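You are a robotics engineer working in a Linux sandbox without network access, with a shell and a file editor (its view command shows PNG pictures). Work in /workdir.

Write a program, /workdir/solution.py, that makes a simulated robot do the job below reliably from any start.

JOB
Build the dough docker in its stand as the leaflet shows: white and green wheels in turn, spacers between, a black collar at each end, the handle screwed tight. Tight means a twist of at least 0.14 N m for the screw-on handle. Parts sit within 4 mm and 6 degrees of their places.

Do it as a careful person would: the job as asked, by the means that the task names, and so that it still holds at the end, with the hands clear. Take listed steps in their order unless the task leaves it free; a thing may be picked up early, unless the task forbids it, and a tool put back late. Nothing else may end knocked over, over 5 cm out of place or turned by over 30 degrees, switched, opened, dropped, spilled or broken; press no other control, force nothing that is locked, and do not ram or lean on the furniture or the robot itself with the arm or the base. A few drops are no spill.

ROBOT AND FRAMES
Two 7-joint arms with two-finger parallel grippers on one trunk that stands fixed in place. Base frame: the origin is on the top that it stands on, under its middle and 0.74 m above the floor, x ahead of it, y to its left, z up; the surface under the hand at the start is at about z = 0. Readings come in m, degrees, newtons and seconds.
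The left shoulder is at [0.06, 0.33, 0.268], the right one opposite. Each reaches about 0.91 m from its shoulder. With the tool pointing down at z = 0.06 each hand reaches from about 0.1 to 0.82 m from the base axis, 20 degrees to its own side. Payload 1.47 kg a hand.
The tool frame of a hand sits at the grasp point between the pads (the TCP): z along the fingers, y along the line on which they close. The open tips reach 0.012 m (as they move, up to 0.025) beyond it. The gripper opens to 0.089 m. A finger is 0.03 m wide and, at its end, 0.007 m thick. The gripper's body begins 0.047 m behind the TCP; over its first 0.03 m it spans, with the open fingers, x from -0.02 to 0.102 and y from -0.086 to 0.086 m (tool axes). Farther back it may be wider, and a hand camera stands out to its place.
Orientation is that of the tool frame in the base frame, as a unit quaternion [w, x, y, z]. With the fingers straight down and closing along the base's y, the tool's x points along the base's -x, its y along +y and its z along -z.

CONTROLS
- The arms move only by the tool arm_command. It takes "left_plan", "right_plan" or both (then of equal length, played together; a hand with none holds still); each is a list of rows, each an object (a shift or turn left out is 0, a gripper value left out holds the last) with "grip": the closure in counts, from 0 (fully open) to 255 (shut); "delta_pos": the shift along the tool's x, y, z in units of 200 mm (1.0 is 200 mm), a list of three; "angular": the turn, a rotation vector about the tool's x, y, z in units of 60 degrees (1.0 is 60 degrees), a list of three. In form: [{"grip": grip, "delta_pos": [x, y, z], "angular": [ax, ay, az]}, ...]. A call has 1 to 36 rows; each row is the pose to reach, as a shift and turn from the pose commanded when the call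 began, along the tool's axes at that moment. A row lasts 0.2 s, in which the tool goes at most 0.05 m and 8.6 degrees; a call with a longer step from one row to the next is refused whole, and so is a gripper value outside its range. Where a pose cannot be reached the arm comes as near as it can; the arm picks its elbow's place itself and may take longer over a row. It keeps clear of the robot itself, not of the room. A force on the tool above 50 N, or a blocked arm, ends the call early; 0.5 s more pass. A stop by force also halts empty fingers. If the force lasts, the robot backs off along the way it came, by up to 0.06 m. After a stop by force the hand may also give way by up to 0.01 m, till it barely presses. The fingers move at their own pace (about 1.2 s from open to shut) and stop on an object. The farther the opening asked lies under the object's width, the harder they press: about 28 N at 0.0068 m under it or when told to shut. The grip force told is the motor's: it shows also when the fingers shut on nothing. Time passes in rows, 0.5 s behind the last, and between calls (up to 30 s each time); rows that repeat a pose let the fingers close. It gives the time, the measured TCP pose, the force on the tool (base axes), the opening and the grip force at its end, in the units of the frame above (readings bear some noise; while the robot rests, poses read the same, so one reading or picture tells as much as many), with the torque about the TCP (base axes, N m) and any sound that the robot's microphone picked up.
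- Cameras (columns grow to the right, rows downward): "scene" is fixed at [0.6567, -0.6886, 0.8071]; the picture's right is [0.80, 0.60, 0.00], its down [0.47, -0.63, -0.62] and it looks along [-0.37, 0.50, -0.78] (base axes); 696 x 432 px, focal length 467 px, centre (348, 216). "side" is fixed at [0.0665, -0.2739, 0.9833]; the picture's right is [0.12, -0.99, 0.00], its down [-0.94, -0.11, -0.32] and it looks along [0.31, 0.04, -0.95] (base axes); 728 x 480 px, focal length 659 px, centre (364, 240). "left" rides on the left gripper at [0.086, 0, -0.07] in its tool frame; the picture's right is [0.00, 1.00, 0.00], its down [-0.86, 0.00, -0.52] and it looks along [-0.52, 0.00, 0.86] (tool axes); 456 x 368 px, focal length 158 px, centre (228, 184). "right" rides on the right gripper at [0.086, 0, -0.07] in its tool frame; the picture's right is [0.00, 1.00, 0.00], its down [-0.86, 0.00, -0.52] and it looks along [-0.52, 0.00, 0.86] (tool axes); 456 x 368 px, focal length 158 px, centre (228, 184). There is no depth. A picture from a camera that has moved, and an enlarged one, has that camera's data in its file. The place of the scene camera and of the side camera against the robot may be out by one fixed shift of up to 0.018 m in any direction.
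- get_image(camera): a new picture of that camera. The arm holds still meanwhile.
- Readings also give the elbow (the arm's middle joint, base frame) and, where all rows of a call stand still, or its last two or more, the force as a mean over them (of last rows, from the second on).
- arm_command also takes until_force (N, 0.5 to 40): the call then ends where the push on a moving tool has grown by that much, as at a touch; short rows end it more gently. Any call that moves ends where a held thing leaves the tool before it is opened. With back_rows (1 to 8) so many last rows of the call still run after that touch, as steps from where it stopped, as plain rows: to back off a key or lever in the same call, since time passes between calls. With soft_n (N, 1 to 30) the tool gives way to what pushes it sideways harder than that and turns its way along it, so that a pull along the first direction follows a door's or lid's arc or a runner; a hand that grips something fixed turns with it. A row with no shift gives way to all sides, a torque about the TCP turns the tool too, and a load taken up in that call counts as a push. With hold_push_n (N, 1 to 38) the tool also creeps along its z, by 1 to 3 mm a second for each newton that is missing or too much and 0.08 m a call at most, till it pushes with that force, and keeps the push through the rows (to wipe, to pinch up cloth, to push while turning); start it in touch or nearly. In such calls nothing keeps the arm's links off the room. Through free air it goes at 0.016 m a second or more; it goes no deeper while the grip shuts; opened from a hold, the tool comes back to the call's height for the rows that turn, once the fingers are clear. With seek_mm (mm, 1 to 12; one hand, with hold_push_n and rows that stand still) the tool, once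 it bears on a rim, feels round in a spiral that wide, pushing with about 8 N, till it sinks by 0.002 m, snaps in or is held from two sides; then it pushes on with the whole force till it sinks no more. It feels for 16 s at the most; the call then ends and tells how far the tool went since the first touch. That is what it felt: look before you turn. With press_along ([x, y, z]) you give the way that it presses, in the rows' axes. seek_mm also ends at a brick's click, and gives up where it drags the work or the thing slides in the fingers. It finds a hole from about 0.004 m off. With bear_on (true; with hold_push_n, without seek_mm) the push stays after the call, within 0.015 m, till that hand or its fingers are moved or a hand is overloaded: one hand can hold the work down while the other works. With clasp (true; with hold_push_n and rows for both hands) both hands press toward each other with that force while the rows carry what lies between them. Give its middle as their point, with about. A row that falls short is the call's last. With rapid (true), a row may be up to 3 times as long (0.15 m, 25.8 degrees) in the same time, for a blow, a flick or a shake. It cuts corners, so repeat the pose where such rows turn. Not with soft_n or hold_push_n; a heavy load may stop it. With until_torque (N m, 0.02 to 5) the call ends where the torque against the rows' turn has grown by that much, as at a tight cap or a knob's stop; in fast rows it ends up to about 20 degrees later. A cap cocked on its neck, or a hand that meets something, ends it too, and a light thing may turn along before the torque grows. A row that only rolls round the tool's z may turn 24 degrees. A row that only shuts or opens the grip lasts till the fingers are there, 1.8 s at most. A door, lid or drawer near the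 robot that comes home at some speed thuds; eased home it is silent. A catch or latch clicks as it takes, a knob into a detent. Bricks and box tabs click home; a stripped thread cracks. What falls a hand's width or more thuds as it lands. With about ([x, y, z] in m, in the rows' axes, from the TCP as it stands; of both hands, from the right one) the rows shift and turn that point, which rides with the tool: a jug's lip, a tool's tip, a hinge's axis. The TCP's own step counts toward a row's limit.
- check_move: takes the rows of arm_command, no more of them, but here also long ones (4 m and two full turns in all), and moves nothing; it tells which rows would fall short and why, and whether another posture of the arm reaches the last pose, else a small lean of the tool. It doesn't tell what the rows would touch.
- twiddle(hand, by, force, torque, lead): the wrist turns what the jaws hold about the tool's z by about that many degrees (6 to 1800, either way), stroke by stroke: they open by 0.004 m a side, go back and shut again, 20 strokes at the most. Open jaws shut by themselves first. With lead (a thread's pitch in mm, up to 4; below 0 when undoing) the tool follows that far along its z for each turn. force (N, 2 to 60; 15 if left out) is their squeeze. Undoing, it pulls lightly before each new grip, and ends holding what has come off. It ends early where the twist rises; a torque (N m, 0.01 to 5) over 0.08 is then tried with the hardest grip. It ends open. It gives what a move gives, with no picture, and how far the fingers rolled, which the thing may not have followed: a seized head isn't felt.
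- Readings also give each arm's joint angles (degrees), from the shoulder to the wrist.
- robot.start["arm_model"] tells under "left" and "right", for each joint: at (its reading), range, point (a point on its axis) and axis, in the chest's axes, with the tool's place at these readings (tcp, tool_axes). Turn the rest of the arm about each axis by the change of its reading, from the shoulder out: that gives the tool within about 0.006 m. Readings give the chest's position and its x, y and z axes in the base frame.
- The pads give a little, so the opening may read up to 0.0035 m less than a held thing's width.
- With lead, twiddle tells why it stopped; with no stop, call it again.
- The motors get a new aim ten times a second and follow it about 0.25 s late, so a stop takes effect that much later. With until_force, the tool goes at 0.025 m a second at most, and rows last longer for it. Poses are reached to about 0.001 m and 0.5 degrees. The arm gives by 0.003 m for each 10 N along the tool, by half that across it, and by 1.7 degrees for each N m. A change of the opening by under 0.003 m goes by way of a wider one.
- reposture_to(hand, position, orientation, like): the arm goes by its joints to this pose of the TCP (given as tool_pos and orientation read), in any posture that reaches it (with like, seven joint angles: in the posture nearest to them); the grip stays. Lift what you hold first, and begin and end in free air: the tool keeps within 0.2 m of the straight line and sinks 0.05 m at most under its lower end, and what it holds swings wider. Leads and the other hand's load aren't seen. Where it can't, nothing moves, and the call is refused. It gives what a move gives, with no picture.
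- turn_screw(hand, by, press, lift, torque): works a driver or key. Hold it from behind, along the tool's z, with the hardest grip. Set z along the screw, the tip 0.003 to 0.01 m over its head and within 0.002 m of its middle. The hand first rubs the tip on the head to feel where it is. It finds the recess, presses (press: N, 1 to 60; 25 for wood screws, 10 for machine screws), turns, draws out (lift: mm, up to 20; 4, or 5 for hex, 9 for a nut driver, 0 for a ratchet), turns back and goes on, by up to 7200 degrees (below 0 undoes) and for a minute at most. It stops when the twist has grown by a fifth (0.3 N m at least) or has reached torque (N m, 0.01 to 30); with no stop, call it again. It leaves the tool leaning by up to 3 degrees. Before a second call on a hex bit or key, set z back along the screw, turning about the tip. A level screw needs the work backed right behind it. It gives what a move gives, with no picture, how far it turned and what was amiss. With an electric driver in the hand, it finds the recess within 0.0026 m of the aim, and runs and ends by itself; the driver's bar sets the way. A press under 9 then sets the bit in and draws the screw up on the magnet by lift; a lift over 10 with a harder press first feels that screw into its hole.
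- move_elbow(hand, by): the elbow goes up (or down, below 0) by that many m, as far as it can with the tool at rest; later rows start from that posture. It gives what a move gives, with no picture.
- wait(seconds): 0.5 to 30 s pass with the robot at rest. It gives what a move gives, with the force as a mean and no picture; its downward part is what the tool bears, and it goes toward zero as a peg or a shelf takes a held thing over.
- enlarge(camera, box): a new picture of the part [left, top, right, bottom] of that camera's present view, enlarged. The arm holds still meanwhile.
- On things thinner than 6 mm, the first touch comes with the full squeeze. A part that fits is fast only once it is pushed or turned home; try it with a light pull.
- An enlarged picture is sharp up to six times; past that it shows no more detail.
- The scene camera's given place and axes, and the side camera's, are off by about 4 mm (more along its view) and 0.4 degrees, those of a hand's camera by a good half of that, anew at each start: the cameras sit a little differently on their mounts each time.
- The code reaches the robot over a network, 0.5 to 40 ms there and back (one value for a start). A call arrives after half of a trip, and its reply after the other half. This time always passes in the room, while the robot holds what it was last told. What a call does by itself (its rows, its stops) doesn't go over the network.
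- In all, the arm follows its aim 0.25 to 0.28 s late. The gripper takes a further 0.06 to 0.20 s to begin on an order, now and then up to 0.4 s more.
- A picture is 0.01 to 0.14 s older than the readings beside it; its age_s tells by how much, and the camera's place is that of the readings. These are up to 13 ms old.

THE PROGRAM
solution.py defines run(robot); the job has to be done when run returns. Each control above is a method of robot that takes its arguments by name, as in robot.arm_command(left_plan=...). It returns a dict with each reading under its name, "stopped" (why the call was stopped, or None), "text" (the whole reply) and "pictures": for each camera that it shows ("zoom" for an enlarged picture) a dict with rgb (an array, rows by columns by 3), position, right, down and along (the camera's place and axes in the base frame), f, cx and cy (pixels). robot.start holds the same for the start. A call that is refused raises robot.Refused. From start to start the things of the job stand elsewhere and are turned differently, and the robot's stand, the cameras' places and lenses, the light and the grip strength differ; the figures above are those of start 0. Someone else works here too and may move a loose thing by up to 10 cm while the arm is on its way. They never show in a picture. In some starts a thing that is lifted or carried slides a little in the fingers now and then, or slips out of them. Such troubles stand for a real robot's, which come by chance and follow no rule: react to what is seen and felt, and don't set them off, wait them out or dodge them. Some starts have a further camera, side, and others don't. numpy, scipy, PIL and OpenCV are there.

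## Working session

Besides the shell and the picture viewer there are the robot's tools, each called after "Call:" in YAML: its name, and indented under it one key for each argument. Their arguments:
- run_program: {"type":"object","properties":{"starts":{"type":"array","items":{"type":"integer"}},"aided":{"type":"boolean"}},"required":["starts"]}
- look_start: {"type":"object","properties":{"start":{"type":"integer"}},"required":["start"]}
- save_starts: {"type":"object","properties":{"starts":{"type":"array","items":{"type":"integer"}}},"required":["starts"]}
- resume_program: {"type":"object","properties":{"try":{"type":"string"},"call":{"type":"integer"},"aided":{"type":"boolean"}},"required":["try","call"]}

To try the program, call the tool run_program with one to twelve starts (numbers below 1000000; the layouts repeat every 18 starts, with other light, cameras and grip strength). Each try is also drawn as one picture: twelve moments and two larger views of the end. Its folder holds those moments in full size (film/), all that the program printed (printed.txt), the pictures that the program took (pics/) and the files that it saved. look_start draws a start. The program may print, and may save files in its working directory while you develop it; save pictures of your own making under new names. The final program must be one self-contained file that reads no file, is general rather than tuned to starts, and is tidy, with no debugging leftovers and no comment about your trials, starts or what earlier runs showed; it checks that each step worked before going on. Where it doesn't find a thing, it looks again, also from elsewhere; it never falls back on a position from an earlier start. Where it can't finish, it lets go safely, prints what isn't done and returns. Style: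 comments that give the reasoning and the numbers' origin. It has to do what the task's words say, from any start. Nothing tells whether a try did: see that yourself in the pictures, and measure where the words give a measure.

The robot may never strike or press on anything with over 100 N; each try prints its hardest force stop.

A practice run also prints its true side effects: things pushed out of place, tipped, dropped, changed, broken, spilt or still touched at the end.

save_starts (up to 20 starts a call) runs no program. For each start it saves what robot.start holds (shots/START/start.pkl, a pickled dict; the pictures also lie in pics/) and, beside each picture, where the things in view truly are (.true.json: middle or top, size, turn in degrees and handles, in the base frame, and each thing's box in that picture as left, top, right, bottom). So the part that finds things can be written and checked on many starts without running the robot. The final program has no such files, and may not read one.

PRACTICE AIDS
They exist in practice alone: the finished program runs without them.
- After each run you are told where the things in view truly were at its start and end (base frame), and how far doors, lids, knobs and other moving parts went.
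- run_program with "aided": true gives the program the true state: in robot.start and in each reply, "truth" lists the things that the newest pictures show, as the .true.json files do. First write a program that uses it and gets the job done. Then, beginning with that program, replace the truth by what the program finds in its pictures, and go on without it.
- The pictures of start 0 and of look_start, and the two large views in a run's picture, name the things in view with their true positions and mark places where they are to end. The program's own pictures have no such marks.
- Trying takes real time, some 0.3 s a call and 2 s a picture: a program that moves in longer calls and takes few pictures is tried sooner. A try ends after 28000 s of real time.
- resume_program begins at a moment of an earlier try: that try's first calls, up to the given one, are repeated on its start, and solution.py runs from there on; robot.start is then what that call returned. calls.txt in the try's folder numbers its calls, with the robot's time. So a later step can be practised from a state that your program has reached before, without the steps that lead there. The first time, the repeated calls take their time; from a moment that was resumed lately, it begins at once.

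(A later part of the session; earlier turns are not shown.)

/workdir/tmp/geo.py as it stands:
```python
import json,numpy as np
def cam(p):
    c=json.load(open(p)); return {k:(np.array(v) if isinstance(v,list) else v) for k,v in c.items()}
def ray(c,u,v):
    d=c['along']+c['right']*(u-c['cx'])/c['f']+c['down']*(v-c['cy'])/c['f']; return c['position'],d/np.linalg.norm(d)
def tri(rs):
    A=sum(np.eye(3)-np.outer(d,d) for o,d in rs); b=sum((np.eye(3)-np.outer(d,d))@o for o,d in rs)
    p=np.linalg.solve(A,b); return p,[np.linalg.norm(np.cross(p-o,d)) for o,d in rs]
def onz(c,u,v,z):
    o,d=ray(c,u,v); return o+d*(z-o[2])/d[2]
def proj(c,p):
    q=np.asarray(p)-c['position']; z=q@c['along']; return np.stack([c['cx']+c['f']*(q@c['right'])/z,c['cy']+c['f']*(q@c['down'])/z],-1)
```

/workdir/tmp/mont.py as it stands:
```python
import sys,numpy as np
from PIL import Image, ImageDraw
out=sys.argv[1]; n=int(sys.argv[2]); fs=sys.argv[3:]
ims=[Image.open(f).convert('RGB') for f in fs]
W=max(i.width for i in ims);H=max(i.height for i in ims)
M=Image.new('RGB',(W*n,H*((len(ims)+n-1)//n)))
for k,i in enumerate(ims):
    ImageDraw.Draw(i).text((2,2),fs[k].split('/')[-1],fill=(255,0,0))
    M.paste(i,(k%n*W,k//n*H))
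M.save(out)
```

```bash
cd /workdir; sed -e "s/, '[a-z]* hand would.*//" -e "s/{'text': .//" -e 's/[a-z]* hand would fall short: //' -e 's/the arm would meet//' -e 's/ degrees about the base axes//' -e 's/no clear posture reaches the last pose from here/none/' -e 's/it does with the tool turned by/lean/' runs/007_start0/printed.txt | cut -c1-140
```

```text
go left [0.2706 0.0822 0.3811] err [ 0.1  0.1 -1.3] ang [ 0.35  0.1  -0.04] F [-0.2, -0.1, -0.7] [-0.04, 0.01, 0.03] open 0.0886 0.1 stop No
go left [0.2251 0.2171 0.38  ] err [-0.7 -0.5  0.1] ang [-0.04  0.25 -0.19] F [-0.2, 0.3, 0.2] [-0.01, 0.0, -0.01] open 0.0886 0.1 stop None
go right [ 0.323  -0.3816  0.3149] err [ 0.6 -0.2  0.3] ang [-0.16 -0.   -0.05] F [-0.3, 0.1, 0.1] [0.01, -0.02, 0.0] open 0.0891 0.1 stop N
go right [ 0.33 -0.3   0.33] err [ 0.9 -0.3  0.4] ang [ 0.01 -0.11 -0.31] F [0.4, 0.1, 0.6] [-0.01, 0.0, -0.02] open 0.0891 0.0 stop None t 
right (0.046, -0.184) 45 0.43 row 5 (row 5: joint 4, 7 at its end (1 is at the shoulder); short by 0.066 m and 0.0 degrees; another posture 
right (0.046, -0.184) 90 0.41 row 4, 5 (row 4:  the robot's body; short by 0.062 m and 0.0 degrees; none; lean [-10.0, -12.0, 0.0])"
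right (0.046, -0.184) 135 0.44 row 5 (row 5: joint 2, 4 at its end (1 is at the shoulder); short by 0.05 m and 0.0 degrees; another posture 
right (0.046, -0.184) 180 0.47 row 5 (row 5: joint 2, 4 at its end (1 is at the shoulder); short by 0.048 m and 0.0 degrees; another posture
right (0.046, -0.184) 225 0.52 row 5 (row 5: joint 2, 4 at its end (1 is at the shoulder); short by 0.048 m and 0.0 degrees; another posture
right (0.046, -0.184) 270 0.59 row 4, 5 (row 4:  the robot's body; short by 0.06 m and 0.0 degrees; none; lean [-15.0, -1.0, 0.0])"
right (0.046, -0.184) 315 0.95 row 4, 5 (row 4:  the robot's body; short by 0.097 m and 0.0 degrees; another posture of the arm reaches the 
right (0.1, -0.204) 45 0.42 row 5 (row 5: joint 4, 7 at its end (1 is at the shoulder); short by 0.078 m and 0.0 degrees; another posture of
right (0.1, -0.204) 90 0.45 row 4, 5 (row 4:  the robot's body; short by 0.096 m and 0.0 degrees; none; lean [-14.0, 5.0, 0.0])"
right (0.1, -0.204) 135 0.42 row 5 (row 5: joint 2, 4 at its end (1 is at the shoulder); short by 0.068 m and 0.0 degrees; another posture o
right (0.1, -0.204) 180 0.44 row 5 (row 5: joint 2, 4 at its end (1 is at the shoulder); short by 0.067 m and 0.0 degrees; another posture o
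right (0.1, -0.204) 225 0.53 row 5 (row 5: joint 2, 4 at its end (1 is at the shoulder); short by 0.066 m and 0.0 degrees; another posture o
right (0.1, -0.204) 270 0.62 row 4, 5 (row 4:  the robot's body; short by 0.098 m and 0.0 degrees; none; lean [-14.0, 5.0, 0.0])"
right (0.1, -0.204) 315 1.01 row 4, 5 (row 4:  the robot's body; short by 0.098 m and 0.0 degrees; another posture of the arm reaches the la
right (0.155, -0.223) 45 0.39 row 5 (row 5: joint 4, 7 at its end (1 is at the shoulder); short by 0.065 m and 0.0 degrees; another posture 
right (0.155, -0.223) 90 0.39 row 4, 5 (row 4:  the robot's body; short by 0.071 m and 0.0 degrees; none; lean [-15.0, -1.0, 0.0])"
right (0.155, -0.223) 135 0.39 row 5 (row 5: joint 2, 4 at its end (1 is at the shoulder); short by 0.056 m and 0.0 degrees; another posture
right (0.155, -0.223) 180 0.38 row 5 (row 5: joint 2, 4 at its end (1 is at the shoulder); short by 0.056 m and 0.0 degrees; another posture
right (0.155, -0.223) 225 0.44 row 5 (row 5: joint 2, 4 at its end (1 is at the shoulder); short by 0.051 m and 0.0 degrees; another posture
right (0.155, -0.223) 270 0.55 row 4, 5 (row 4:  the robot's body; short by 0.084 m and 0.0 degrees; none; lean [-11.0, 10.0, 0.0])"
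right (0.155, -0.223) 315 0.61 row 5 (row 5: joint 2, 4 at its end (1 is at the shoulder); short by 0.051 m and 0.0 degrees; another posture
right (0.054, -0.078) 45 0.52 every row is in reach'}
right (0.054, -0.078) 90 0.55 row 5 (row 5:  the robot's body; short by 0.028 m and 0.0 degrees; none; lean [30.0, 1.0, 0.0])"
right (0.054, -0.078) 135 0.68 row 5 (row 5:  the robot's body; short by 0.06 m and 0.0 degrees; none; lean [21.0, 22.0, 0.0])"
right (0.054, -0.078) 180 0.53 every row is in reach'}
right (0.054, -0.078) 225 0.63 row 4, 5 (row 4:  the robot's body; short by 0.035 m and 0.0 degrees; none; lean [10.0, 11.0, 0.0])"
right (0.054, -0.078) 270 0.78 row 5 (row 5:  the robot's body; short by 0.022 m and 0.0 degrees; none; lean [21.0, 22.0, 0.0])"
right (0.054, -0.078) 315 1.27 row 5 (row 5:  the robot's body; short by 0.06 m and 0.0 degrees; none)"
right (0.074, -0.064) 45 0.53 every row is in reach'}
right (0.074, -0.064) 90 0.53 every row is in reach'}
right (0.074, -0.064) 135 0.55 row 5 (row 5:  the robot's body; short by 0.026 m and 0.0 degrees; none; lean [22.0, 20.0, 0.0])"
right (0.074, -0.064) 180 0.55 row 5 (row 5:  the robot's body; short by 0.018 m and 0.0 degrees; none; lean [2.0, 30.0, 0.0])"
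right (0.074, -0.064) 225 0.6 row 5 (row 5:  the robot's body; short by 0.069 m and 0.0 degrees; none; lean [-10.0, 11.0, 0.0])"
right (0.074, -0.064) 270 0.17 every row is in reach'}
right (0.074, -0.064) 315 1.43 row 5 (row 5:  the robot's body; short by 0.04 m and 0.0 degrees; none; lean [22.0, 20.0, 0.0])"
right (0.158, -0.192) 45 0.39 row 5 (row 5: joint 4, 7 at its end (1 is at the shoulder); short by 0.02 m and 0.0 degrees; another posture o
right (0.158, -0.192) 90 0.35 every row is in reach'}
right (0.158, -0.192) 135 0.38 every row is in reach'}
right (0.158, -0.192) 180 0.41 every row is in reach'}
right (0.158, -0.192) 225 0.45 every row is in reach'}
right (0.158, -0.192) 270 0.16 every row is in reach'}
right (0.158, -0.192) 315 1.02 row 4, 5 (row 4:  the robot's body; short by 0.092 m and 0.0 degrees; another posture of the arm reaches the 
right (0.178, -0.365) 45 0.58 row 4, 5 (row 4:  the robot's body; short by 0.054 m and 0.0 degrees; none)"
right (0.178, -0.365) 90 0.53 row 4, 5 (row 4:  the robot's body; short by 0.118 m and 0.0 degrees; none)"
right (0.178, -0.365) 135 0.39 row 5 (row 5: joint 2, 4 at its end (1 is at the shoulder); short by 0.076 m and 0.0 degrees; none)'
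right (0.178, -0.365) 180 0.36 row 5 (row 5:  the robot's body; short by 0.105 m and 0.0 degrees; none; lean [-7.0, 13.0, 0.0])"
right (0.178, -0.365) 225 0.37 row 5 (row 5: joint 2, 4 at its end (1 is at the shoulder); short by 0.078 m and 0.0 degrees; none)'
right (0.178, -0.365) 270 0.39 row 4, 5 (row 4:  the robot's body; short by 0.127 m and 0.0 degrees; none)"
right (0.178, -0.365) 315 0.47 row 5 (row 5: joint 2, 4 at its end (1 is at the shoulder); short by 0.075 m and 0.0 degrees; none; lean [9.0
go right [ 0.26 -0.38  0.38] err [ 0.5 -0.2 -2.3] ang [0.04 0.34 0.33] F [-0.4, 0.2, 0.0] [-0.03, 0.01, 0.0] open 0.0891 0.1 stop None t 13.
go left [0.33 0.05 0.33] err [-0.6  0.4 -0.6] ang [-0.09 -0.21  0.27] F [-0.4, 0.1, 0.0] [-0.02, 0.0, -0.03] open 0.0886 0.2 stop None t 15.
left (0.046, -0.184) 45 1.41 row 3, 4, 5 (row 3:  the other arm; short by 0.068 m and 166.0 degrees; none; lean [-11.0, -10.0, 0.0])'
left (0.046, -0.184) 90 0.58 row 3, 4, 5 (row 3:  the other arm; short by 0.058 m and 20.0 degrees; none; lean [-15.0, 0.0, 0.0])'
left (0.046, -0.184) 135 0.7 row 3, 4, 5 (row 3:  the other arm; short by 0.069 m and 16.0 degrees; none; lean [-11.0, -10.0, 0.0])'
left (0.046, -0.184) 180 0.64 row 3, 4, 5 (row 3:  the other arm; short by 0.027 m and 3.0 degrees; none; lean [-22.0, -21.0, 0.0])'
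left (0.046, -0.184) 225 0.74 row 3, 4, 5 (row 3:  the other arm; short by 0.065 m and 2.0 degrees; none; lean [-11.0, -10.0, 0.0])'
left (0.046, -0.184) 270 0.55 row 3, 4, 5 (row 3:  the other arm; short by 0.068 m and 10.0 degrees; none; lean [-11.0, -10.0, 0.0])'
left (0.046, -0.184) 315 0.63 row 3, 4, 5 (row 3:  the other arm; short by 0.053 m and 14.0 degrees; none; lean [-11.0, -10.0, 0.0])'
left (0.1, -0.204) 45 0.76 row 3, 4, 5 (row 3:  the other arm; short by 0.052 m and 25.0 degrees; none; lean [-11.0, 10.0, 0.0])'
left (0.1, -0.204) 90 0.66 row 3, 4, 5 (row 3:  the other arm; short by 0.038 m and 13.0 degrees; none; lean [-15.0, -1.0, 0.0])'
left (0.1, -0.204) 135 0.56 row 3, 4, 5 (row 3:  the other arm; short by 0.03 m and 7.0 degrees; none; lean [-20.0, -23.0, 0.0])'
left (0.1, -0.204) 180 0.7 row 3, 4, 5 (row 3:  the other arm; short by 0.044 m and 4.0 degrees; none; lean [-30.0, -2.0, 0.0])'
left (0.1, -0.204) 225 0.61 row 3, 4, 5 (row 3:  the other arm; short by 0.055 m and 3.0 degrees; none; lean [-15.0, -1.0, 0.0])'
left (0.1, -0.204) 270 0.65 row 3, 4, 5 (row 3:  the other arm; short by 0.048 m and 9.0 degrees; none; lean [-15.0, -1.0, 0.0])'
left (0.1, -0.204) 315 0.53 row 4, 5 (row 4:  the other arm; short by 0.121 m and 0.0 degrees; none; lean [-15.0, -1.0, 0.0])'
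left (0.054, -0.078) 45 0.67 row 4, 5 (row 4:  the robot's body; short by 0.038 m and 0.0 degrees; none; lean [11.0, 10.0, 0.0])"
left (0.054, -0.078) 90 0.55 row 5 (row 5:  the robot's body; short by 0.021 m and 0.0 degrees; none; lean [22.0, 21.0, 0.0])"
left (0.054, -0.078) 135 0.58 row 5 (row 5:  the robot's body; short by 0.053 m and 0.0 degrees; none; lean [22.0, 21.0, 0.0])"
left (0.054, -0.078) 180 0.49 row 4, 5 (row 4:  the other arm; short by 0.068 m and 0.0 degrees; another posture of the arm reaches the last
left (0.054, -0.078) 225 0.16 every row is in reach'}
left (0.054, -0.078) 270 0.52 row 5 (row 5:  the robot's body; short by 0.021 m and 0.0 degrees; none; lean [22.0, 21.0, 0.0])"
left (0.054, -0.078) 315 0.58 row 5 (row 5:  the robot's body; short by 0.053 m and 0.0 degrees; none; lean [22.0, 21.0, 0.0])"
```

```bash
cd /workdir; python3 tmp/mont.py tmp/a.png 2 runs/007_start0/pics/*zoom.png runs/007_start0/film/11*
```

```text
(no output)
```

View /workdir/tmp/a.png

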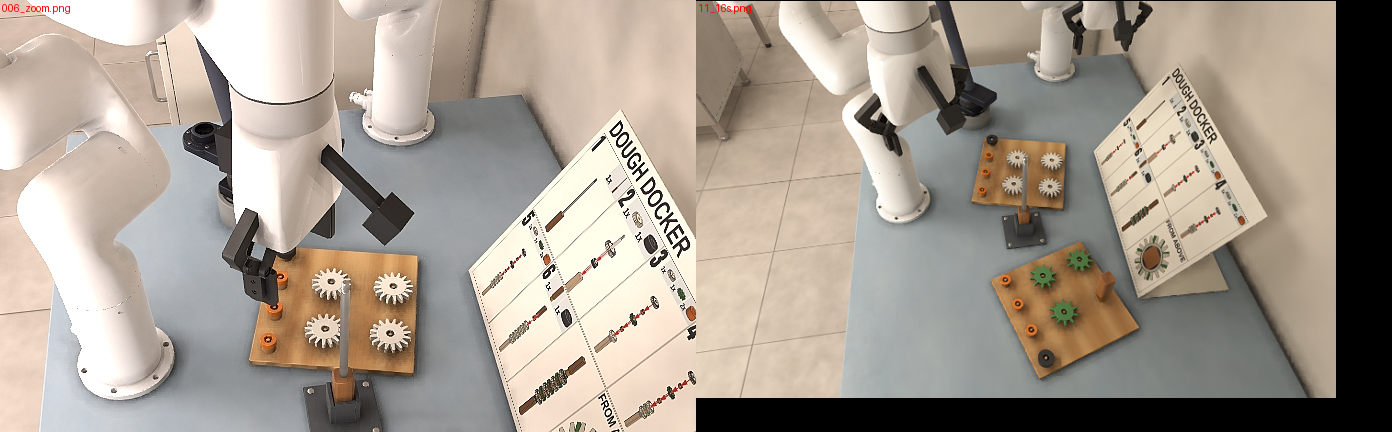

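```bash
cd /workdir; cat > tmp/ortho.py <<'E'
import pickle,numpy as np,cv2,sys
from PIL import Image
from geo import proj
def ortho(c,z,res=0.003):
    xs=np.arange(0.8,-0.1,-res); ys=np.arange(0.7,-0.7,-res)
    X,Y=np.meshgrid(xs,ys,indexing='ij'); P=np.stack([X,Y,np.full_like(X,z)],-1)
    uv=proj(c,P).astype(np.float32); ok=(P-c['position'])@c['along']>0.02
    return cv2.remap(c['rgb'],uv[...,0]-.5,uv[...,1]-.5,cv2.INTER_LINEAR)*ok[...,None]
rows=[]
for s in map(int,sys.argv[1:]):
    d=pickle.load(open(f'../shots/{s}/start.pkl','rb'))
    rows.append(np.hstack([ortho(d['pictures'][k],0.01) for k in ('scene','side','left','right')]))
Image.fromarray(np.vstack(rows).astype(np.uint8)).save('a.png')
E
cd tmp; python3 ortho.py 2 4 8 14 17
```

```text
(no output)
```

View /workdir/tmp/a.png

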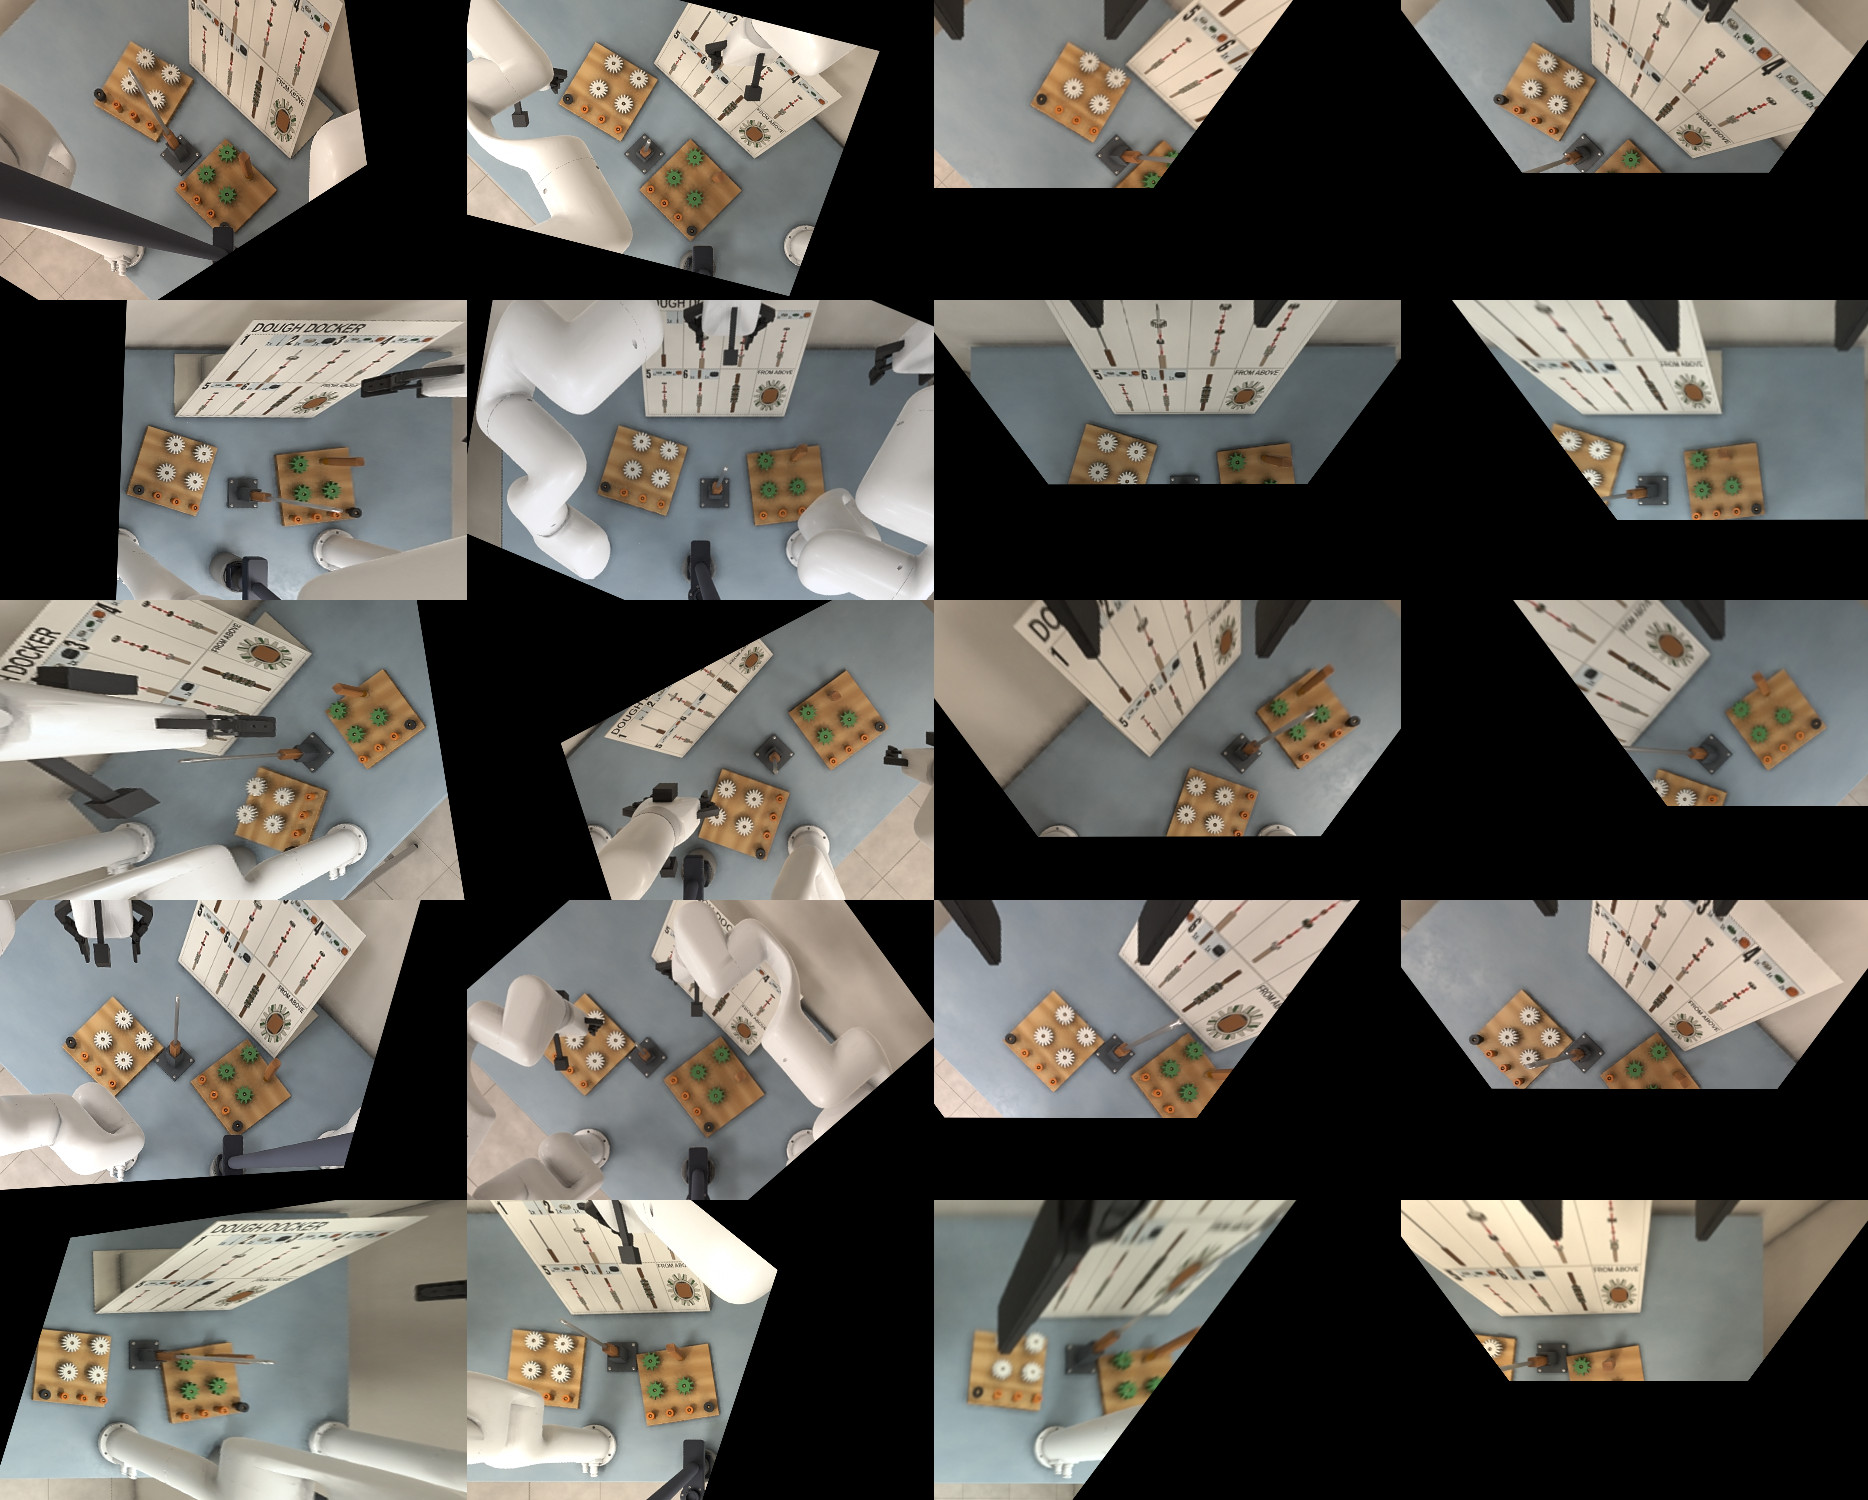

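```bash
cd /workdir/tmp; cat > col.py <<'E'
import pickle,numpy as np,cv2,json
from geo import proj
np.set_printoptions(precision=2,suppress=True,linewidth=200)
L=pickle.load(open('layouts.pkl','rb'))
# colour statistics of the parts, the boards and the table in the start pictures
out={}
for s in range(18):
    d=pickle.load(open(f'../shots/{s}/start.pkl','rb'))
    for k,c in d['pictures'].items():
        T=json.load(open(f'../shots/{s}/pics/000_{k}.true.json'))['things']
        im=c['rgb'].astype(float); row={}
        for t in T:
            if k in('scene','side') and t['name'] in('spacer','end collar','screw-on handle'): continue
            r={'spacer':.0085,'end collar':.011}.get(t['name'],.012)
            a=np.linspace(0,6.28,12); P=np.array(t['centre'])+np.stack([r*np.cos(a),r*np.sin(a),0*a+.005],1)
            if 'handle' in t['name']: P=np.array(t['centre'])+np.stack([0*a,0*a,np.linspace(0,.03,12)],1)
            uv=proj(c,P).astype(int); H,W=im.shape[:2]
            if (uv<0).any() or (uv>=[W,H]).any(): continue
            row.setdefault(t['name'],[]).append(np.median(im[uv[:,1],uv[:,0]],0))
            if 'wheel' in t['name']:
                P=np.array(t['centre'])+np.stack([.04*np.cos(a),.04*np.sin(a),0*a-.013],1); uv=np.clip(proj(c,P).astype(int),0,[W-1,H-1])
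                row.setdefault('wood',[]).append(np.median(im[uv[:,1],uv[:,0]],0))
        for n,v in row.items():
            m=np.median(v,0); out.setdefault(n,[]).append([np.log(m[0]/m[1]),np.log(m[1]/m[2]),m[1]])
for n,v in out.items():
    v=np.array(v); print(n,len(v),*[np.percentile(v[:,i],[3,25,50,75,97]) for i in range(3)])
E
python3 col.py
python3 - <<'E'
import sys; sys.path.insert(0,'/workdir/tmp')
from geo import *
import pickle
from scipy.optimize import least_squares
c=pickle.load(open('/workdir/shots/0/start.pkl','rb'))['pictures']['scene']
a=onz(c,412*696/660,154*432/420,0.0);b=onz(c,481,323,0.0); print(a,b,np.linalg.norm(a-b))
u=(b-a)/np.linalg.norm(b-a); n=np.array([-u[1],u[0],0])
f=lambda x: np.r_[proj(c,a+n*x[0]+[0,0,x[1]])-[526,66],proj(c,b+n*x[0]+[0,0,x[1]])-[621,232]]
s=least_squares(f,[.1,.2]);print(s.x,s.fun,n, (a-[0.342,-0.237,0])@n,(a-[0.342,-0.237,0])@u)
for p in [(464,57),(290,72),(160,430),(660,425)]:
    q=onz(c,*p,0)-[0.342,-0.237,0]; print(p,q@u,q@n)
E
```

```text
fine pin wheel 69 [0.01 0.05 0.07 0.09 0.12] [0.06 0.08 0.11 0.13 0.16] [141.64 165.25 190.   205.   237.7 ]
wood 72 [0.23 0.26 0.29 0.32 0.35] [0.33 0.39 0.43 0.46 0.51] [ 89.06 103.75 111.25 119.   138.  ]
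coarse pin wheel 72 [-0.46 -0.39 -0.34 -0.28  0.19] [0.35 0.49 0.54 0.57 0.62] [ 84.56  99.38 110.5  119.62 139.87]
end collar 31 [-0.02  0.05  0.09  0.14  0.23] [-0.01  0.06  0.13  0.17  0.36] [ 44.45  50.12  57.5   66.38 107.85]
spacer 32 [0.23 0.42 0.48 0.52 0.56] [0.26 0.46 0.6  0.7  0.74] [ 87.05 104.12 113.   128.25 140.53]
screw-on handle 31 [0.09 0.41 0.45 0.47 0.5 ] [0.13 0.51 0.56 0.61 0.7 ] [ 47.65  64.25  79.    88.75 104.15]
[0.33534021 0.09585559 0.        ] [ 6.24950450e-01 -2.30833480e-01 -1.11022302e-16] 0.4365774147167685
[0.14904402 0.25860277] [-0.62101675 -3.5563057   0.60632535  4.04690905] [0.74829585 0.66336515 0.        ] 0.215821300891627 -0.2534923269361043
(464, 57) -0.6743034122527435 0.39114762633065486
(290, 72) -0.6417170073769325 -0.1336750640912993
(160, 430) 0.3229037166454126 -0.35038639399480154
(660, 425) 0.38375258506757637 0.45941002050355295
```

```bash
cd /workdir; python3 tmp/mont.py tmp/a.png 3 shots/{17,3,2,13,6,15}/pics/000_scene.png
```

```text
(no output)
```

View /workdir/tmp/a.png

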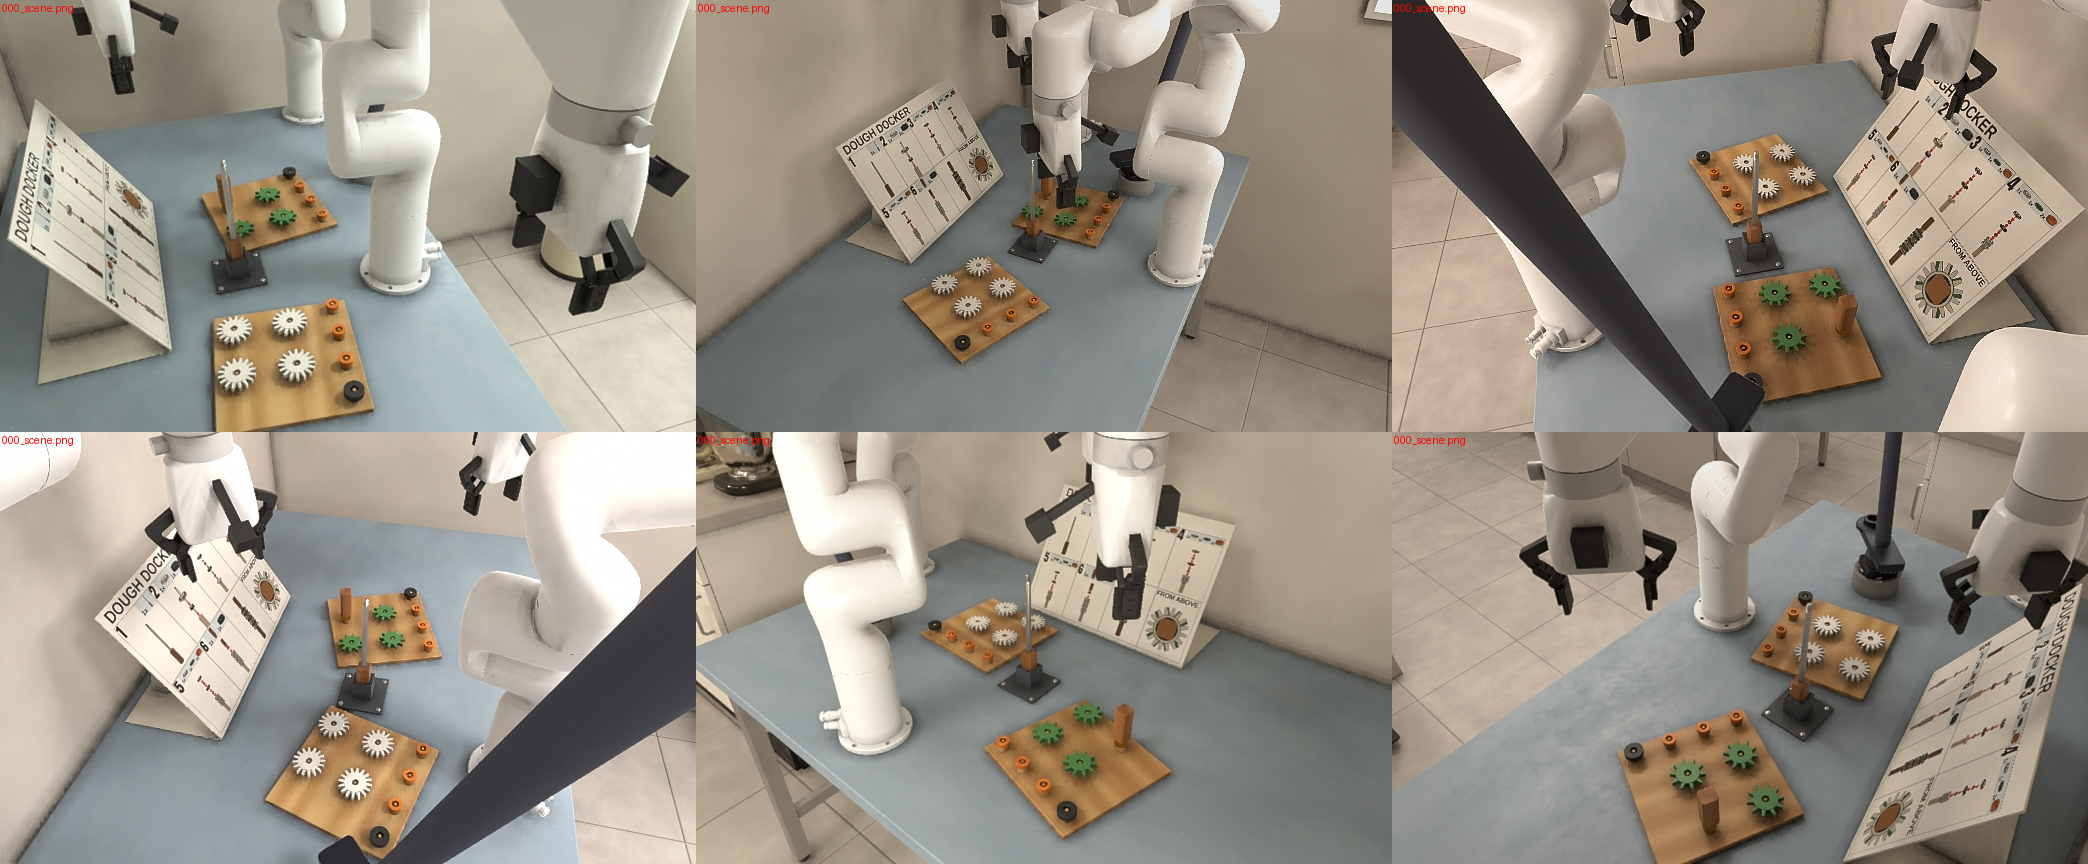

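```bash
cd /workdir/tmp; python3 - <<'E'
from geo import *
import pickle
c=pickle.load(open('/workdir/shots/17/start.pkl','rb'))['pictures']['scene']
print(onz(c,450,232,-.74),onz(c,515,226,-.74),onz(c,280,106,0),onz(c,80,135,0),onz(c,560,425,0))
c=pickle.load(open('/workdir/shots/3/start.pkl','rb'))['pictures']['scene']
print(onz(c,1215-696,305,-.74),onz(c,1385-696,372,-.74),onz(c,1249-696,157,0),onz(c,1003-696,104,0))
for s in range(18):
    d=pickle.load(open(f'/workdir/shots/{s}/start.pkl','rb')); print(s,d['left_elbow'],d['right_elbow'],d['left_orientation'],d['right_orientation'],d['left_joint angles'][::2],d['right_joint angles'][::2])
E
```

```text
[-0.54502701 -0.57353205 -0.74      ] [-0.8101579  -0.53243123 -0.74      ] [ 0.12972677 -0.36848729  0.        ] [ 0.63217199 -0.35735573  0.        ] [-0.03546496  0.69524712  0.        ]
[-0.48215116 -0.16497412 -0.74      ] [-0.85396532  0.29977105 -0.74      ] [-0.37576292 -0.04399923  0.        ] [ 0.20274901 -0.61256539  0.        ]
0 [0.0818, 0.2974, 0.5629] [-0.0098, -0.1896, 0.5194] [0.0, -0.001, 1.0, 0.0] [0.0, -0.001, 1.0, 0.0] [55.2, 1.0, 0.0, -123.8] [-55.8, 20.4, 13.4, 137.9]
1 [0.0773, 0.3024, 0.5642] [0.0312, -0.2337, 0.5502] [0.0, 0.0, 1.0, 0.0] [0.0, 0.0, 1.0, 0.0] [44.1, 10.2, 0.7, -125.7] [-59.2, 27.6, 13.1, 142.5]
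2 [0.0652, 0.2179, 0.5429] [0.1497, -0.2831, 0.5465] [0.0, 0.0, 1.0, 0.0] [0.0, 0.0, 1.0, 0.0] [-71.0, 48.2, 20.2, 150.1] [21.3, 14.9, -2.5, -143.6]
3 [-0.0221, 0.2195, 0.5314] [0.069, -0.3124, 0.5662] [0.0, 0.0, 1.0, 0.0] [0.0, 0.0, 1.0, 0.0] [-44.7, 24.9, 14.6, 154.1] [49.3, 4.3, 0.5, -126.5]
4 [0.1489, 0.2606, 0.5437] [-0.0064, -0.1921, 0.5238] [0.0, 0.0, 1.0, 0.0] [0.0, 0.0, 1.0, 0.0] [35.2, 7.8, -1.7, -137.0] [-53.5, 30.0, 18.5, 151.4]
5 [0.0856, 0.2882, 0.5605] [0.0383, -0.2534, 0.5573] [0.0, 0.0, 1.0, 0.0] [0.0, 0.0, 1.0, 0.0] [46.0, 11.0, 0.1, -123.0] [-60.0, 22.0, 9.1, 138.7]
6 [0.1687, 0.2578, 0.5356] [0.067, -0.2768, 0.5595] [0.0, 0.0, 1.0, 0.0] [0.0, 0.0, 1.0, 0.0] [28.9, 10.8, -2.9, -140.3] [-65.3, 32.6, 9.0, 145.2]
7 [0.1056, 0.2831, 0.5582] [-0.0195, -0.2004, 0.5246] [0.0, 0.0, 1.0, 0.0] [0.0, 0.0, 1.0, 0.0] [46.1, 2.0, -0.1, -131.8] [-50.4, 23.1, 14.8, 149.9]
8 [0.0708, 0.3075, 0.5635] [0.058, -0.2672, 0.5581] [0.0, 0.0, 1.0, 0.0] [0.0, 0.0, 1.0, 0.0] [44.5, 9.5, 1.0, -126.1] [-63.4, 29.5, 10.0, 143.5]
9 [0.0113, 0.4154, 0.5516] [0.0423, -0.3866, 0.5606] [0.0, 0.0, 1.0, 0.0] [0.001, 0.0, 1.0, 0.0] [46.0, -24.4, -11.4, -153.4] [54.9, -17.0, -6.1, -140.2]
10 [0.0347, 0.4398, 0.5425] [0.0523, -0.3374, 0.5641] [0.0, 0.0, 1.0, 0.0] [0.0, 0.0, 1.0, 0.0] [62.4, -33.5, -16.0, -147.6] [40.0, -1.2, -0.3, -141.1]
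11 [-0.0257, 0.4281, 0.5368] [0.0502, -0.344, 0.5672] [0.0, 0.0, 1.0, 0.0] [0.0, 0.0, 1.0, 0.0] [40.1, -21.3, -12.1, -157.5] [42.4, -3.8, -0.9, -141.1]
12 [0.0741, 0.3078, 0.5638] [0.0595, -0.2725, 0.5623] [0.0, 0.0, 1.0, 0.0] [-0.001, 0.0, 1.0, 0.0] [56.1, -1.8, -0.2, -125.6] [-60.3, 33.0, 9.6, 150.5]
13 [0.1012, 0.2842, 0.5601] [0.0381, -0.2535, 0.5557] [0.0, -0.001, 1.0, 0.0] [0.0, 0.0, 1.0, 0.0] [41.8, 5.3, -0.2, -132.9] [-58.5, 22.6, 9.1, 140.4]
14 [-0.025, 0.4694, 0.5151] [0.1443, -0.2685, 0.5478] [0.0, 0.0, 1.0, 0.0] [0.0, 0.0, 1.0, 0.0] [49.8, -29.3, -19.2, -151.7] [30.2, 10.7, -1.9, -139.3]
15 [0.1466, 0.2668, 0.5477] [0.0629, -0.247, 0.5514] [0.0, 0.0, 1.0, 0.0] [0.0, 0.0, 1.0, 0.0] [28.8, 14.2, -2.9, -136.7] [-70.1, 37.0, 14.1, 142.3]
16 [0.1155, 0.2725, 0.5546] [0.041, -0.2751, 0.5608] [0.0, 0.0, 1.0, 0.0] [0.0, 0.0, 1.0, 0.0] [40.7, 9.7, -0.9, -129.5] [-55.8, 18.9, 6.5, 140.6]
17 [0.0524, 0.3056, 0.5636] [0.148, -0.2648, 0.5443] [0.0, 0.0, 1.0, 0.0] [0.0, 0.0, 1.0, 0.0] [-84.7, -3.5, -0.9, 92.0] [31.0, 11.0, -2.1, -137.7]
```

```bash
mkdir -p /workdir/src; cd /workdir/src; cat > a_base.py <<'E'
import cv2
import numpy as np
from scipy.optimize import least_squares
from scipy.spatial.transform import Rotation

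SHOULDER = {"left": np.array([0.06, 0.33]), "right": np.array([0.06, -0.33])}
OTHER = {"left": "right", "right": "left"}
UP = np.array([0.0, 0.0, 1.0])


def unit(v):
    return np.asarray(v, float) / np.linalg.norm(v)


def heading(deg):
    return np.array([np.cos(np.radians(deg)), np.sin(np.radians(deg))])


def bearing(v):
    return float(np.degrees(np.arctan2(v[1], v[0])))


def wrap(deg, period=360.0):
    return (deg + period / 2) % period - period / 2


def at(xy, z):
    return np.array([xy[0], xy[1], z], float)


def tool_axes(yaw, lean=0.0):
    """Fingers down, turned by yaw about the vertical; lean tips the wrist toward the camera's side."""
    return (Rotation.from_euler("z", yaw, degrees=True)
            * Rotation.from_euler("y", 180 - lean, degrees=True)).as_matrix()


def project(pic, points):
    """Pixels (array indices) of points in the base frame."""
    q = np.asarray(points, float) - pic["position"]
    depth = np.maximum(q @ pic["along"], 1e-3)
    return np.stack([pic["cx"] - 0.5 + pic["f"] * (q @ pic["right"]) / depth,
                     pic["cy"] - 0.5 + pic["f"] * (q @ pic["down"]) / depth], -1)


def sight(pic, uv):
    """Unit direction from the camera through a pixel."""
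    return unit(pic["along"] + pic["right"] * (uv[0] + 0.5 - pic["cx"]) / pic["f"]
                + pic["down"] * (uv[1] + 0.5 - pic["cy"]) / pic["f"])


def sample(pic, points):
    """Colours at a 2-D array of points, and which of them lie inside the picture."""
    uv = project(pic, points).astype(np.float32)
    rows, cols = pic["rgb"].shape[:2]
    seen = (uv[..., 0] >= 0) & (uv[..., 0] <= cols - 1) & (uv[..., 1] >= 0) & (uv[..., 1] <= rows - 1)
    rgb = cv2.remap(pic["rgb"].astype(np.float32), uv[..., 0], uv[..., 1], cv2.INTER_LINEAR,
                    borderMode=cv2.BORDER_REPLICATE)
    return rgb, seen


def plan_grid(middle, half, z, step):
    """Points of a level square; the first index runs along x, the second along y."""
    n = int(round(half / step))
    ticks = np.arange(-n, n + 1) * step
    x, y = np.meshgrid(middle[0] + ticks, middle[1] + ticks, indexing="ij")
    return np.stack([x, y, np.full_like(x, z)], -1)


def ring_mean(image, inner, outer, step):
    """Mean of a plan image over a ring round each of its points."""
    n = int(np.ceil(outer / step))
    r = np.hypot(*np.mgrid[-n:n + 1, -n:n + 1]) * step
    kernel = ((r >= inner) & (r <= outer)).astype(np.float32)
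    return cv2.filter2D(image.astype(np.float32), -1, kernel / kernel.sum(), borderType=cv2.BORDER_CONSTANT)


def chroma(rgb):
    """log(R/G), log(G/B) and log brightness: the first two don't depend on the exposure."""
    log = np.log(rgb + 4.0)
    return log[..., 0] - log[..., 1], log[..., 1] - log[..., 2], np.log(rgb.mean(-1) + 4.0)


def find_boards(pictures):
    """Middles of the two wooden boards, by the votes of all the pictures."""
    step = 0.005
    grid = plan_grid((0.4, 0.0), 0.8, 0.012, step)
    votes = np.zeros(grid.shape[:2], np.float32)
    for pic in pictures:
        rgb, seen = sample(pic, grid)
        red, yellow, _ = chroma(rgb)
        votes += seen & (yellow > 0.27) & (red < 0.45)
    cover = ring_mean(np.minimum(votes, 2), 0, 0.11, step)
    boards = []
    for _ in range(2):
        i = np.unravel_index(cover.argmax(), cover.shape)
        if cover[i] > 0.2:
            boards.append(grid[i][:2])
        cover[np.linalg.norm(grid - grid[i], axis=-1) < 0.23] = 0
    return boards
E
cat > ../tmp/t2.py <<'E'
import sys,pickle; sys.path.insert(0,'/workdir/src')
from a_base import *
L=pickle.load(open('/workdir/tmp/layouts.pkl','rb'))
print(tool_axes(0).round(2),tool_axes(0,20).round(2))
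for s in range(18):
    d=pickle.load(open(f'/workdir/shots/{s}/start.pkl','rb'))
    m=[np.mean([t['centre'][:2] for t in L[s] if t['name'].startswith(n)],0) for n in('fine','coarse')]
    o=[]
    for keys in (('scene','left','right'),('scene',)):
        B=find_boards([d['pictures'][k] for k in keys])
        o.append([round(float(min(np.linalg.norm(b-q) for b in B)),3) for q in m])
    print(s,o)
E
python3 ../tmp/t2.py
```

```text
[[-1.  0.  0.]
 [ 0.  1.  0.]
 [-0.  0. -1.]] [[-0.94  0.    0.34]
 [ 0.    1.    0.  ]
 [-0.34  0.   -0.94]]
0 [[0.038, 0.034], [0.038, 0.045]]
1 [[0.046, 0.031], [0.051, 0.022]]
2 [[0.041, 0.026], [0.045, 0.036]]
3 [[0.04, 0.03], [0.04, 0.03]]
4 [[0.037, 0.033], [0.058, 0.021]]
5 [[0.042, 0.039], [0.056, 0.047]]
6 [[0.041, 0.033], [0.069, 0.037]]
7 [[0.038, 0.033], [0.076, 0.041]]
8 [[0.045, 0.036], [0.049, 0.041]]
9 [[0.036, 0.025], [0.035, 0.035]]
10 [[0.039, 0.03], [0.036, 0.045]]
11 [[0.043, 0.035], [0.041, 0.027]]
12 [[0.039, 0.035], [0.033, 0.029]]
13 [[0.031, 0.031], [0.056, 0.02]]
14 [[0.059, 0.032], [0.066, 0.056]]
15 [[0.03, 0.039], [0.028, 0.044]]
16 [[0.035, 0.033], [0.046, 0.047]]
17 [[0.046, 0.01], [0.04, 0.009]]
```

```bash
cd /workdir/src; cat > b_arm.py <<'E'


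class Blocked(Exception):
    """A move ended short of its goal."""


class Arm:
    """One arm with its hand camera. A pose is (TCP, yaw, lean), as in tool_axes."""

    def __init__(self, robot, name, readings):
        self.robot, self.name, self.readings = robot, name, readings
        self.shoulder = SHOULDER[name]
        self.aim_pos, self.aim_axes = self.pos, self.axes
        self.reply = {}

    def read(self, what):
        return self.readings[f"{self.name}_{what}"]

    @property
    def pos(self):
        return np.array(self.read("tool_pos"))

    @property
    def axes(self):
        w, x, y, z = self.read("orientation")
        return Rotation.from_quat([x, y, z, w]).as_matrix()

    @property
    def pose(self):
        axes = self.aim_axes
        yaw = bearing(axes[:, 1]) - 90
        return self.aim_pos, yaw, float(np.degrees(np.arcsin(axes[:2, 2] @ heading(yaw))))

    def azimuth(self, point):
        return bearing(point[:2] - self.shoulder)

    def radius(self, point):
        return float(np.linalg.norm(point[:2] - self.shoulder))

    def roll(self, point, yaw):
        """The wrist's roll from 0 to 360; its stop is at both ends, where the camera faces the shoulder."""
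        return (yaw - self.azimuth(point)) % 360

    def route(self, start, goal, turn_by=1.0):
        """Poses along an arc round the shoulder, rolling the way that keeps off the wrist's stop."""
        def polar(pose):
            point, yaw, lean = pose
            return np.array([self.azimuth(point), self.radius(point), point[2], self.roll(point, yaw), lean])
        a, b = polar(start), polar(goal)
        poses = []
        for t in np.linspace(0, 1, 13)[1:]:
            share = np.array([t, t, t, min(1, t / turn_by), t])
            azimuth, radius, z, roll, lean = a + (b - a) * share
            poses.append((at(self.shoulder + radius * heading(azimuth), z), azimuth + roll, lean))
        return poses

    def rows(self, frames):
        return [{"delta_pos": (self.aim_axes.T @ (point - self.aim_pos) / 0.2).tolist(),
                 "angular": (Rotation.from_matrix(self.aim_axes.T @ axes).as_rotvec(degrees=True) / 60).tolist()}
                for point, axes in frames]

    def reaches(self, poses):
        rows = self.rows([(point, tool_axes(yaw, lean)) for point, yaw, lean in poses])
        text = self.robot.check_move(**{f"{self.name}_plan": rows})["text"]
        return "fall short" not in text

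    def note(self, reply):
        self.readings.update(reply)
        self.reply = reply
        return reply

    def command(self, frames, **options):
        """One call. The rows count from the commanded pose, so that is kept track of."""
        start = self.aim_pos
        reply = self.note(self.robot.arm_command(**{f"{self.name}_plan": self.rows(frames)}, **options))
        point, axes = frames[-1]
        whole = not reply["stopped"] and "out of reach" not in reply["text"]
        if "lies on the row's line" in reply["text"] and np.allclose(axes, self.aim_axes, atol=1e-3):
            way = unit(point - start)
            point = start + way * ((self.pos - start) @ way)
        elif not whole or "hold_push_n" in options:
            point, axes = self.pos, self.axes
        self.aim_pos, self.aim_axes = point, axes
        return whole

    def follow(self, poses, pace=0.045, **options):
        """Go through the poses in rows of at most pace and 8 degrees (the limits are 0.05 m and 8.6)."""
        keys = [(self.aim_pos, self.aim_axes)] + [(point, tool_axes(yaw, lean)) for point, yaw, lean in poses]
        turns = [Rotation.from_matrix(a[1].T @ b[1]).as_rotvec() for a, b in zip(keys, keys[1:])]
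        lengths = [max(np.linalg.norm(b[0] - a[0]) / pace, np.degrees(np.linalg.norm(turn)) / 8, 1e-6)
                   for a, b, turn in zip(keys, keys[1:], turns)]
        marks = np.r_[0, np.cumsum(lengths)]
        frames = []
        for s in np.linspace(0, marks[-1], int(np.ceil(marks[-1])) + 1)[1:]:
            i = min(np.searchsorted(marks, s) - 1, len(lengths) - 1)
            t = (s - marks[i]) / lengths[i]
            frames.append((keys[i][0] + t * (keys[i + 1][0] - keys[i][0]),
                           keys[i][1] @ Rotation.from_rotvec(t * turns[i]).as_matrix()))
        return all(self.command(frames[i:i + 36], **options) for i in range(0, len(frames), 36))

    def travel(self, goal):
        return self.follow(self.route(self.pose, goal))

    def line(self, point, **options):
        return self.follow([(np.asarray(point, float), *self.pose[1:])], **options)

    def set_opening(self, width):
        counts = int(np.clip(round(255 * (1 - width / 0.0895)), 0, 255))
        self.note(self.robot.arm_command(**{f"{self.name}_plan": [{"grip": counts}]}))

    def look(self, point, half):
        """An enlarged picture of what lies within half of a point."""
        axes = self.axes
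        camera = {"position": self.pos + axes @ (0.086, 0, -0.07), "right": axes[:, 1],
                  "down": axes @ (-0.856, 0, -0.517), "along": axes @ (-0.517, 0, 0.856),
                  "f": 158.0, "cx": 228.0, "cy": 184.0}
        return enlarge(self.robot, self.name, camera, (456, 368), point, half)


def enlarge(robot, name, camera, size, point, half):
    ring = [np.asarray(point) + at(half * heading(a), 0) for a in range(0, 360, 30)]
    uv = project(camera, ring)
    low = np.clip(np.floor(uv.min(0)), 0, np.array(size) - 24)
    high = np.clip(np.ceil(uv.max(0)), low + 24, size)
    return robot.enlarge(camera=name, box=[int(v) for v in (*low, *high)])["pictures"]["zoom"]
E
cat > x_collect.py <<'E'

import pickle
def run(robot):
    readings=dict(robot.start)
    arms={n:Arm(robot,n,readings) for n in SHOULDER}
    boards=find_boards(robot.start['pictures'].values())
    mid=np.mean(boards,0); u=unit(boards[0]-boards[1]); back=np.array([-u[1],u[0]]); back*=np.sign(back@mid)
    arm=min(arms.values(),key=lambda a:a.radius(mid)); idle=arms[OTHER[arm.name]]
    best=[]
    for az in idle.azimuth(mid)+np.arange(-90,91,10):
        p=idle.shoulder+0.26*heading(az); e=idle.shoulder-0.16*heading(az)
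        if max((p-mid)@back,(e-mid)@back)>0.26 or abs((p-mid)@u)>max(0.5,abs((idle.shoulder-mid)@u)) or np.linalg.norm(p)<0.2: continue
        best.append((min(np.linalg.norm(p-b) for b in boards+[mid]),az,p))
    d,az,p=max(best,key=lambda b:b[0]); print('park',idle.name,d,az,p)
    print(idle.travel((at(p,0.40),az+180,0)),idle.reply['text'].split('\n')[-1][:200],idle.read('joint angles'))
    pics={}
    def go(goal):
        ok=arm.travel(goal); print(np.round(goal[0],3),round(goal[1]),ok,np.round((arm.pos-goal[0])*1000,1),arm.read('joint angles'),[l for l in arm.reply['text'].split('\n') if 'reach' in l or 'stopped in' in l])
    yaw=bearing(-back)
    go((at(mid+0.05*back,0.42),yaw,0)); pics['over']=arm.look(at(mid,0),0.42)
    for i,b in enumerate(boards):
        go((at(b,0.32),arm.azimuth(b)+180,0)); pics[f'board{i}']=arm.look(at(b,0.03),0.19)
    go((at(mid,0.32),arm.azimuth(mid)+180,0)); pics['stand']=arm.look(at(mid,0.0),0.19)
    pickle.dump(pics,open('survey.pkl','wb'))
E
cat a_base.py b_arm.py x_collect.py > ../solution.py
```

```text
(no output)
```

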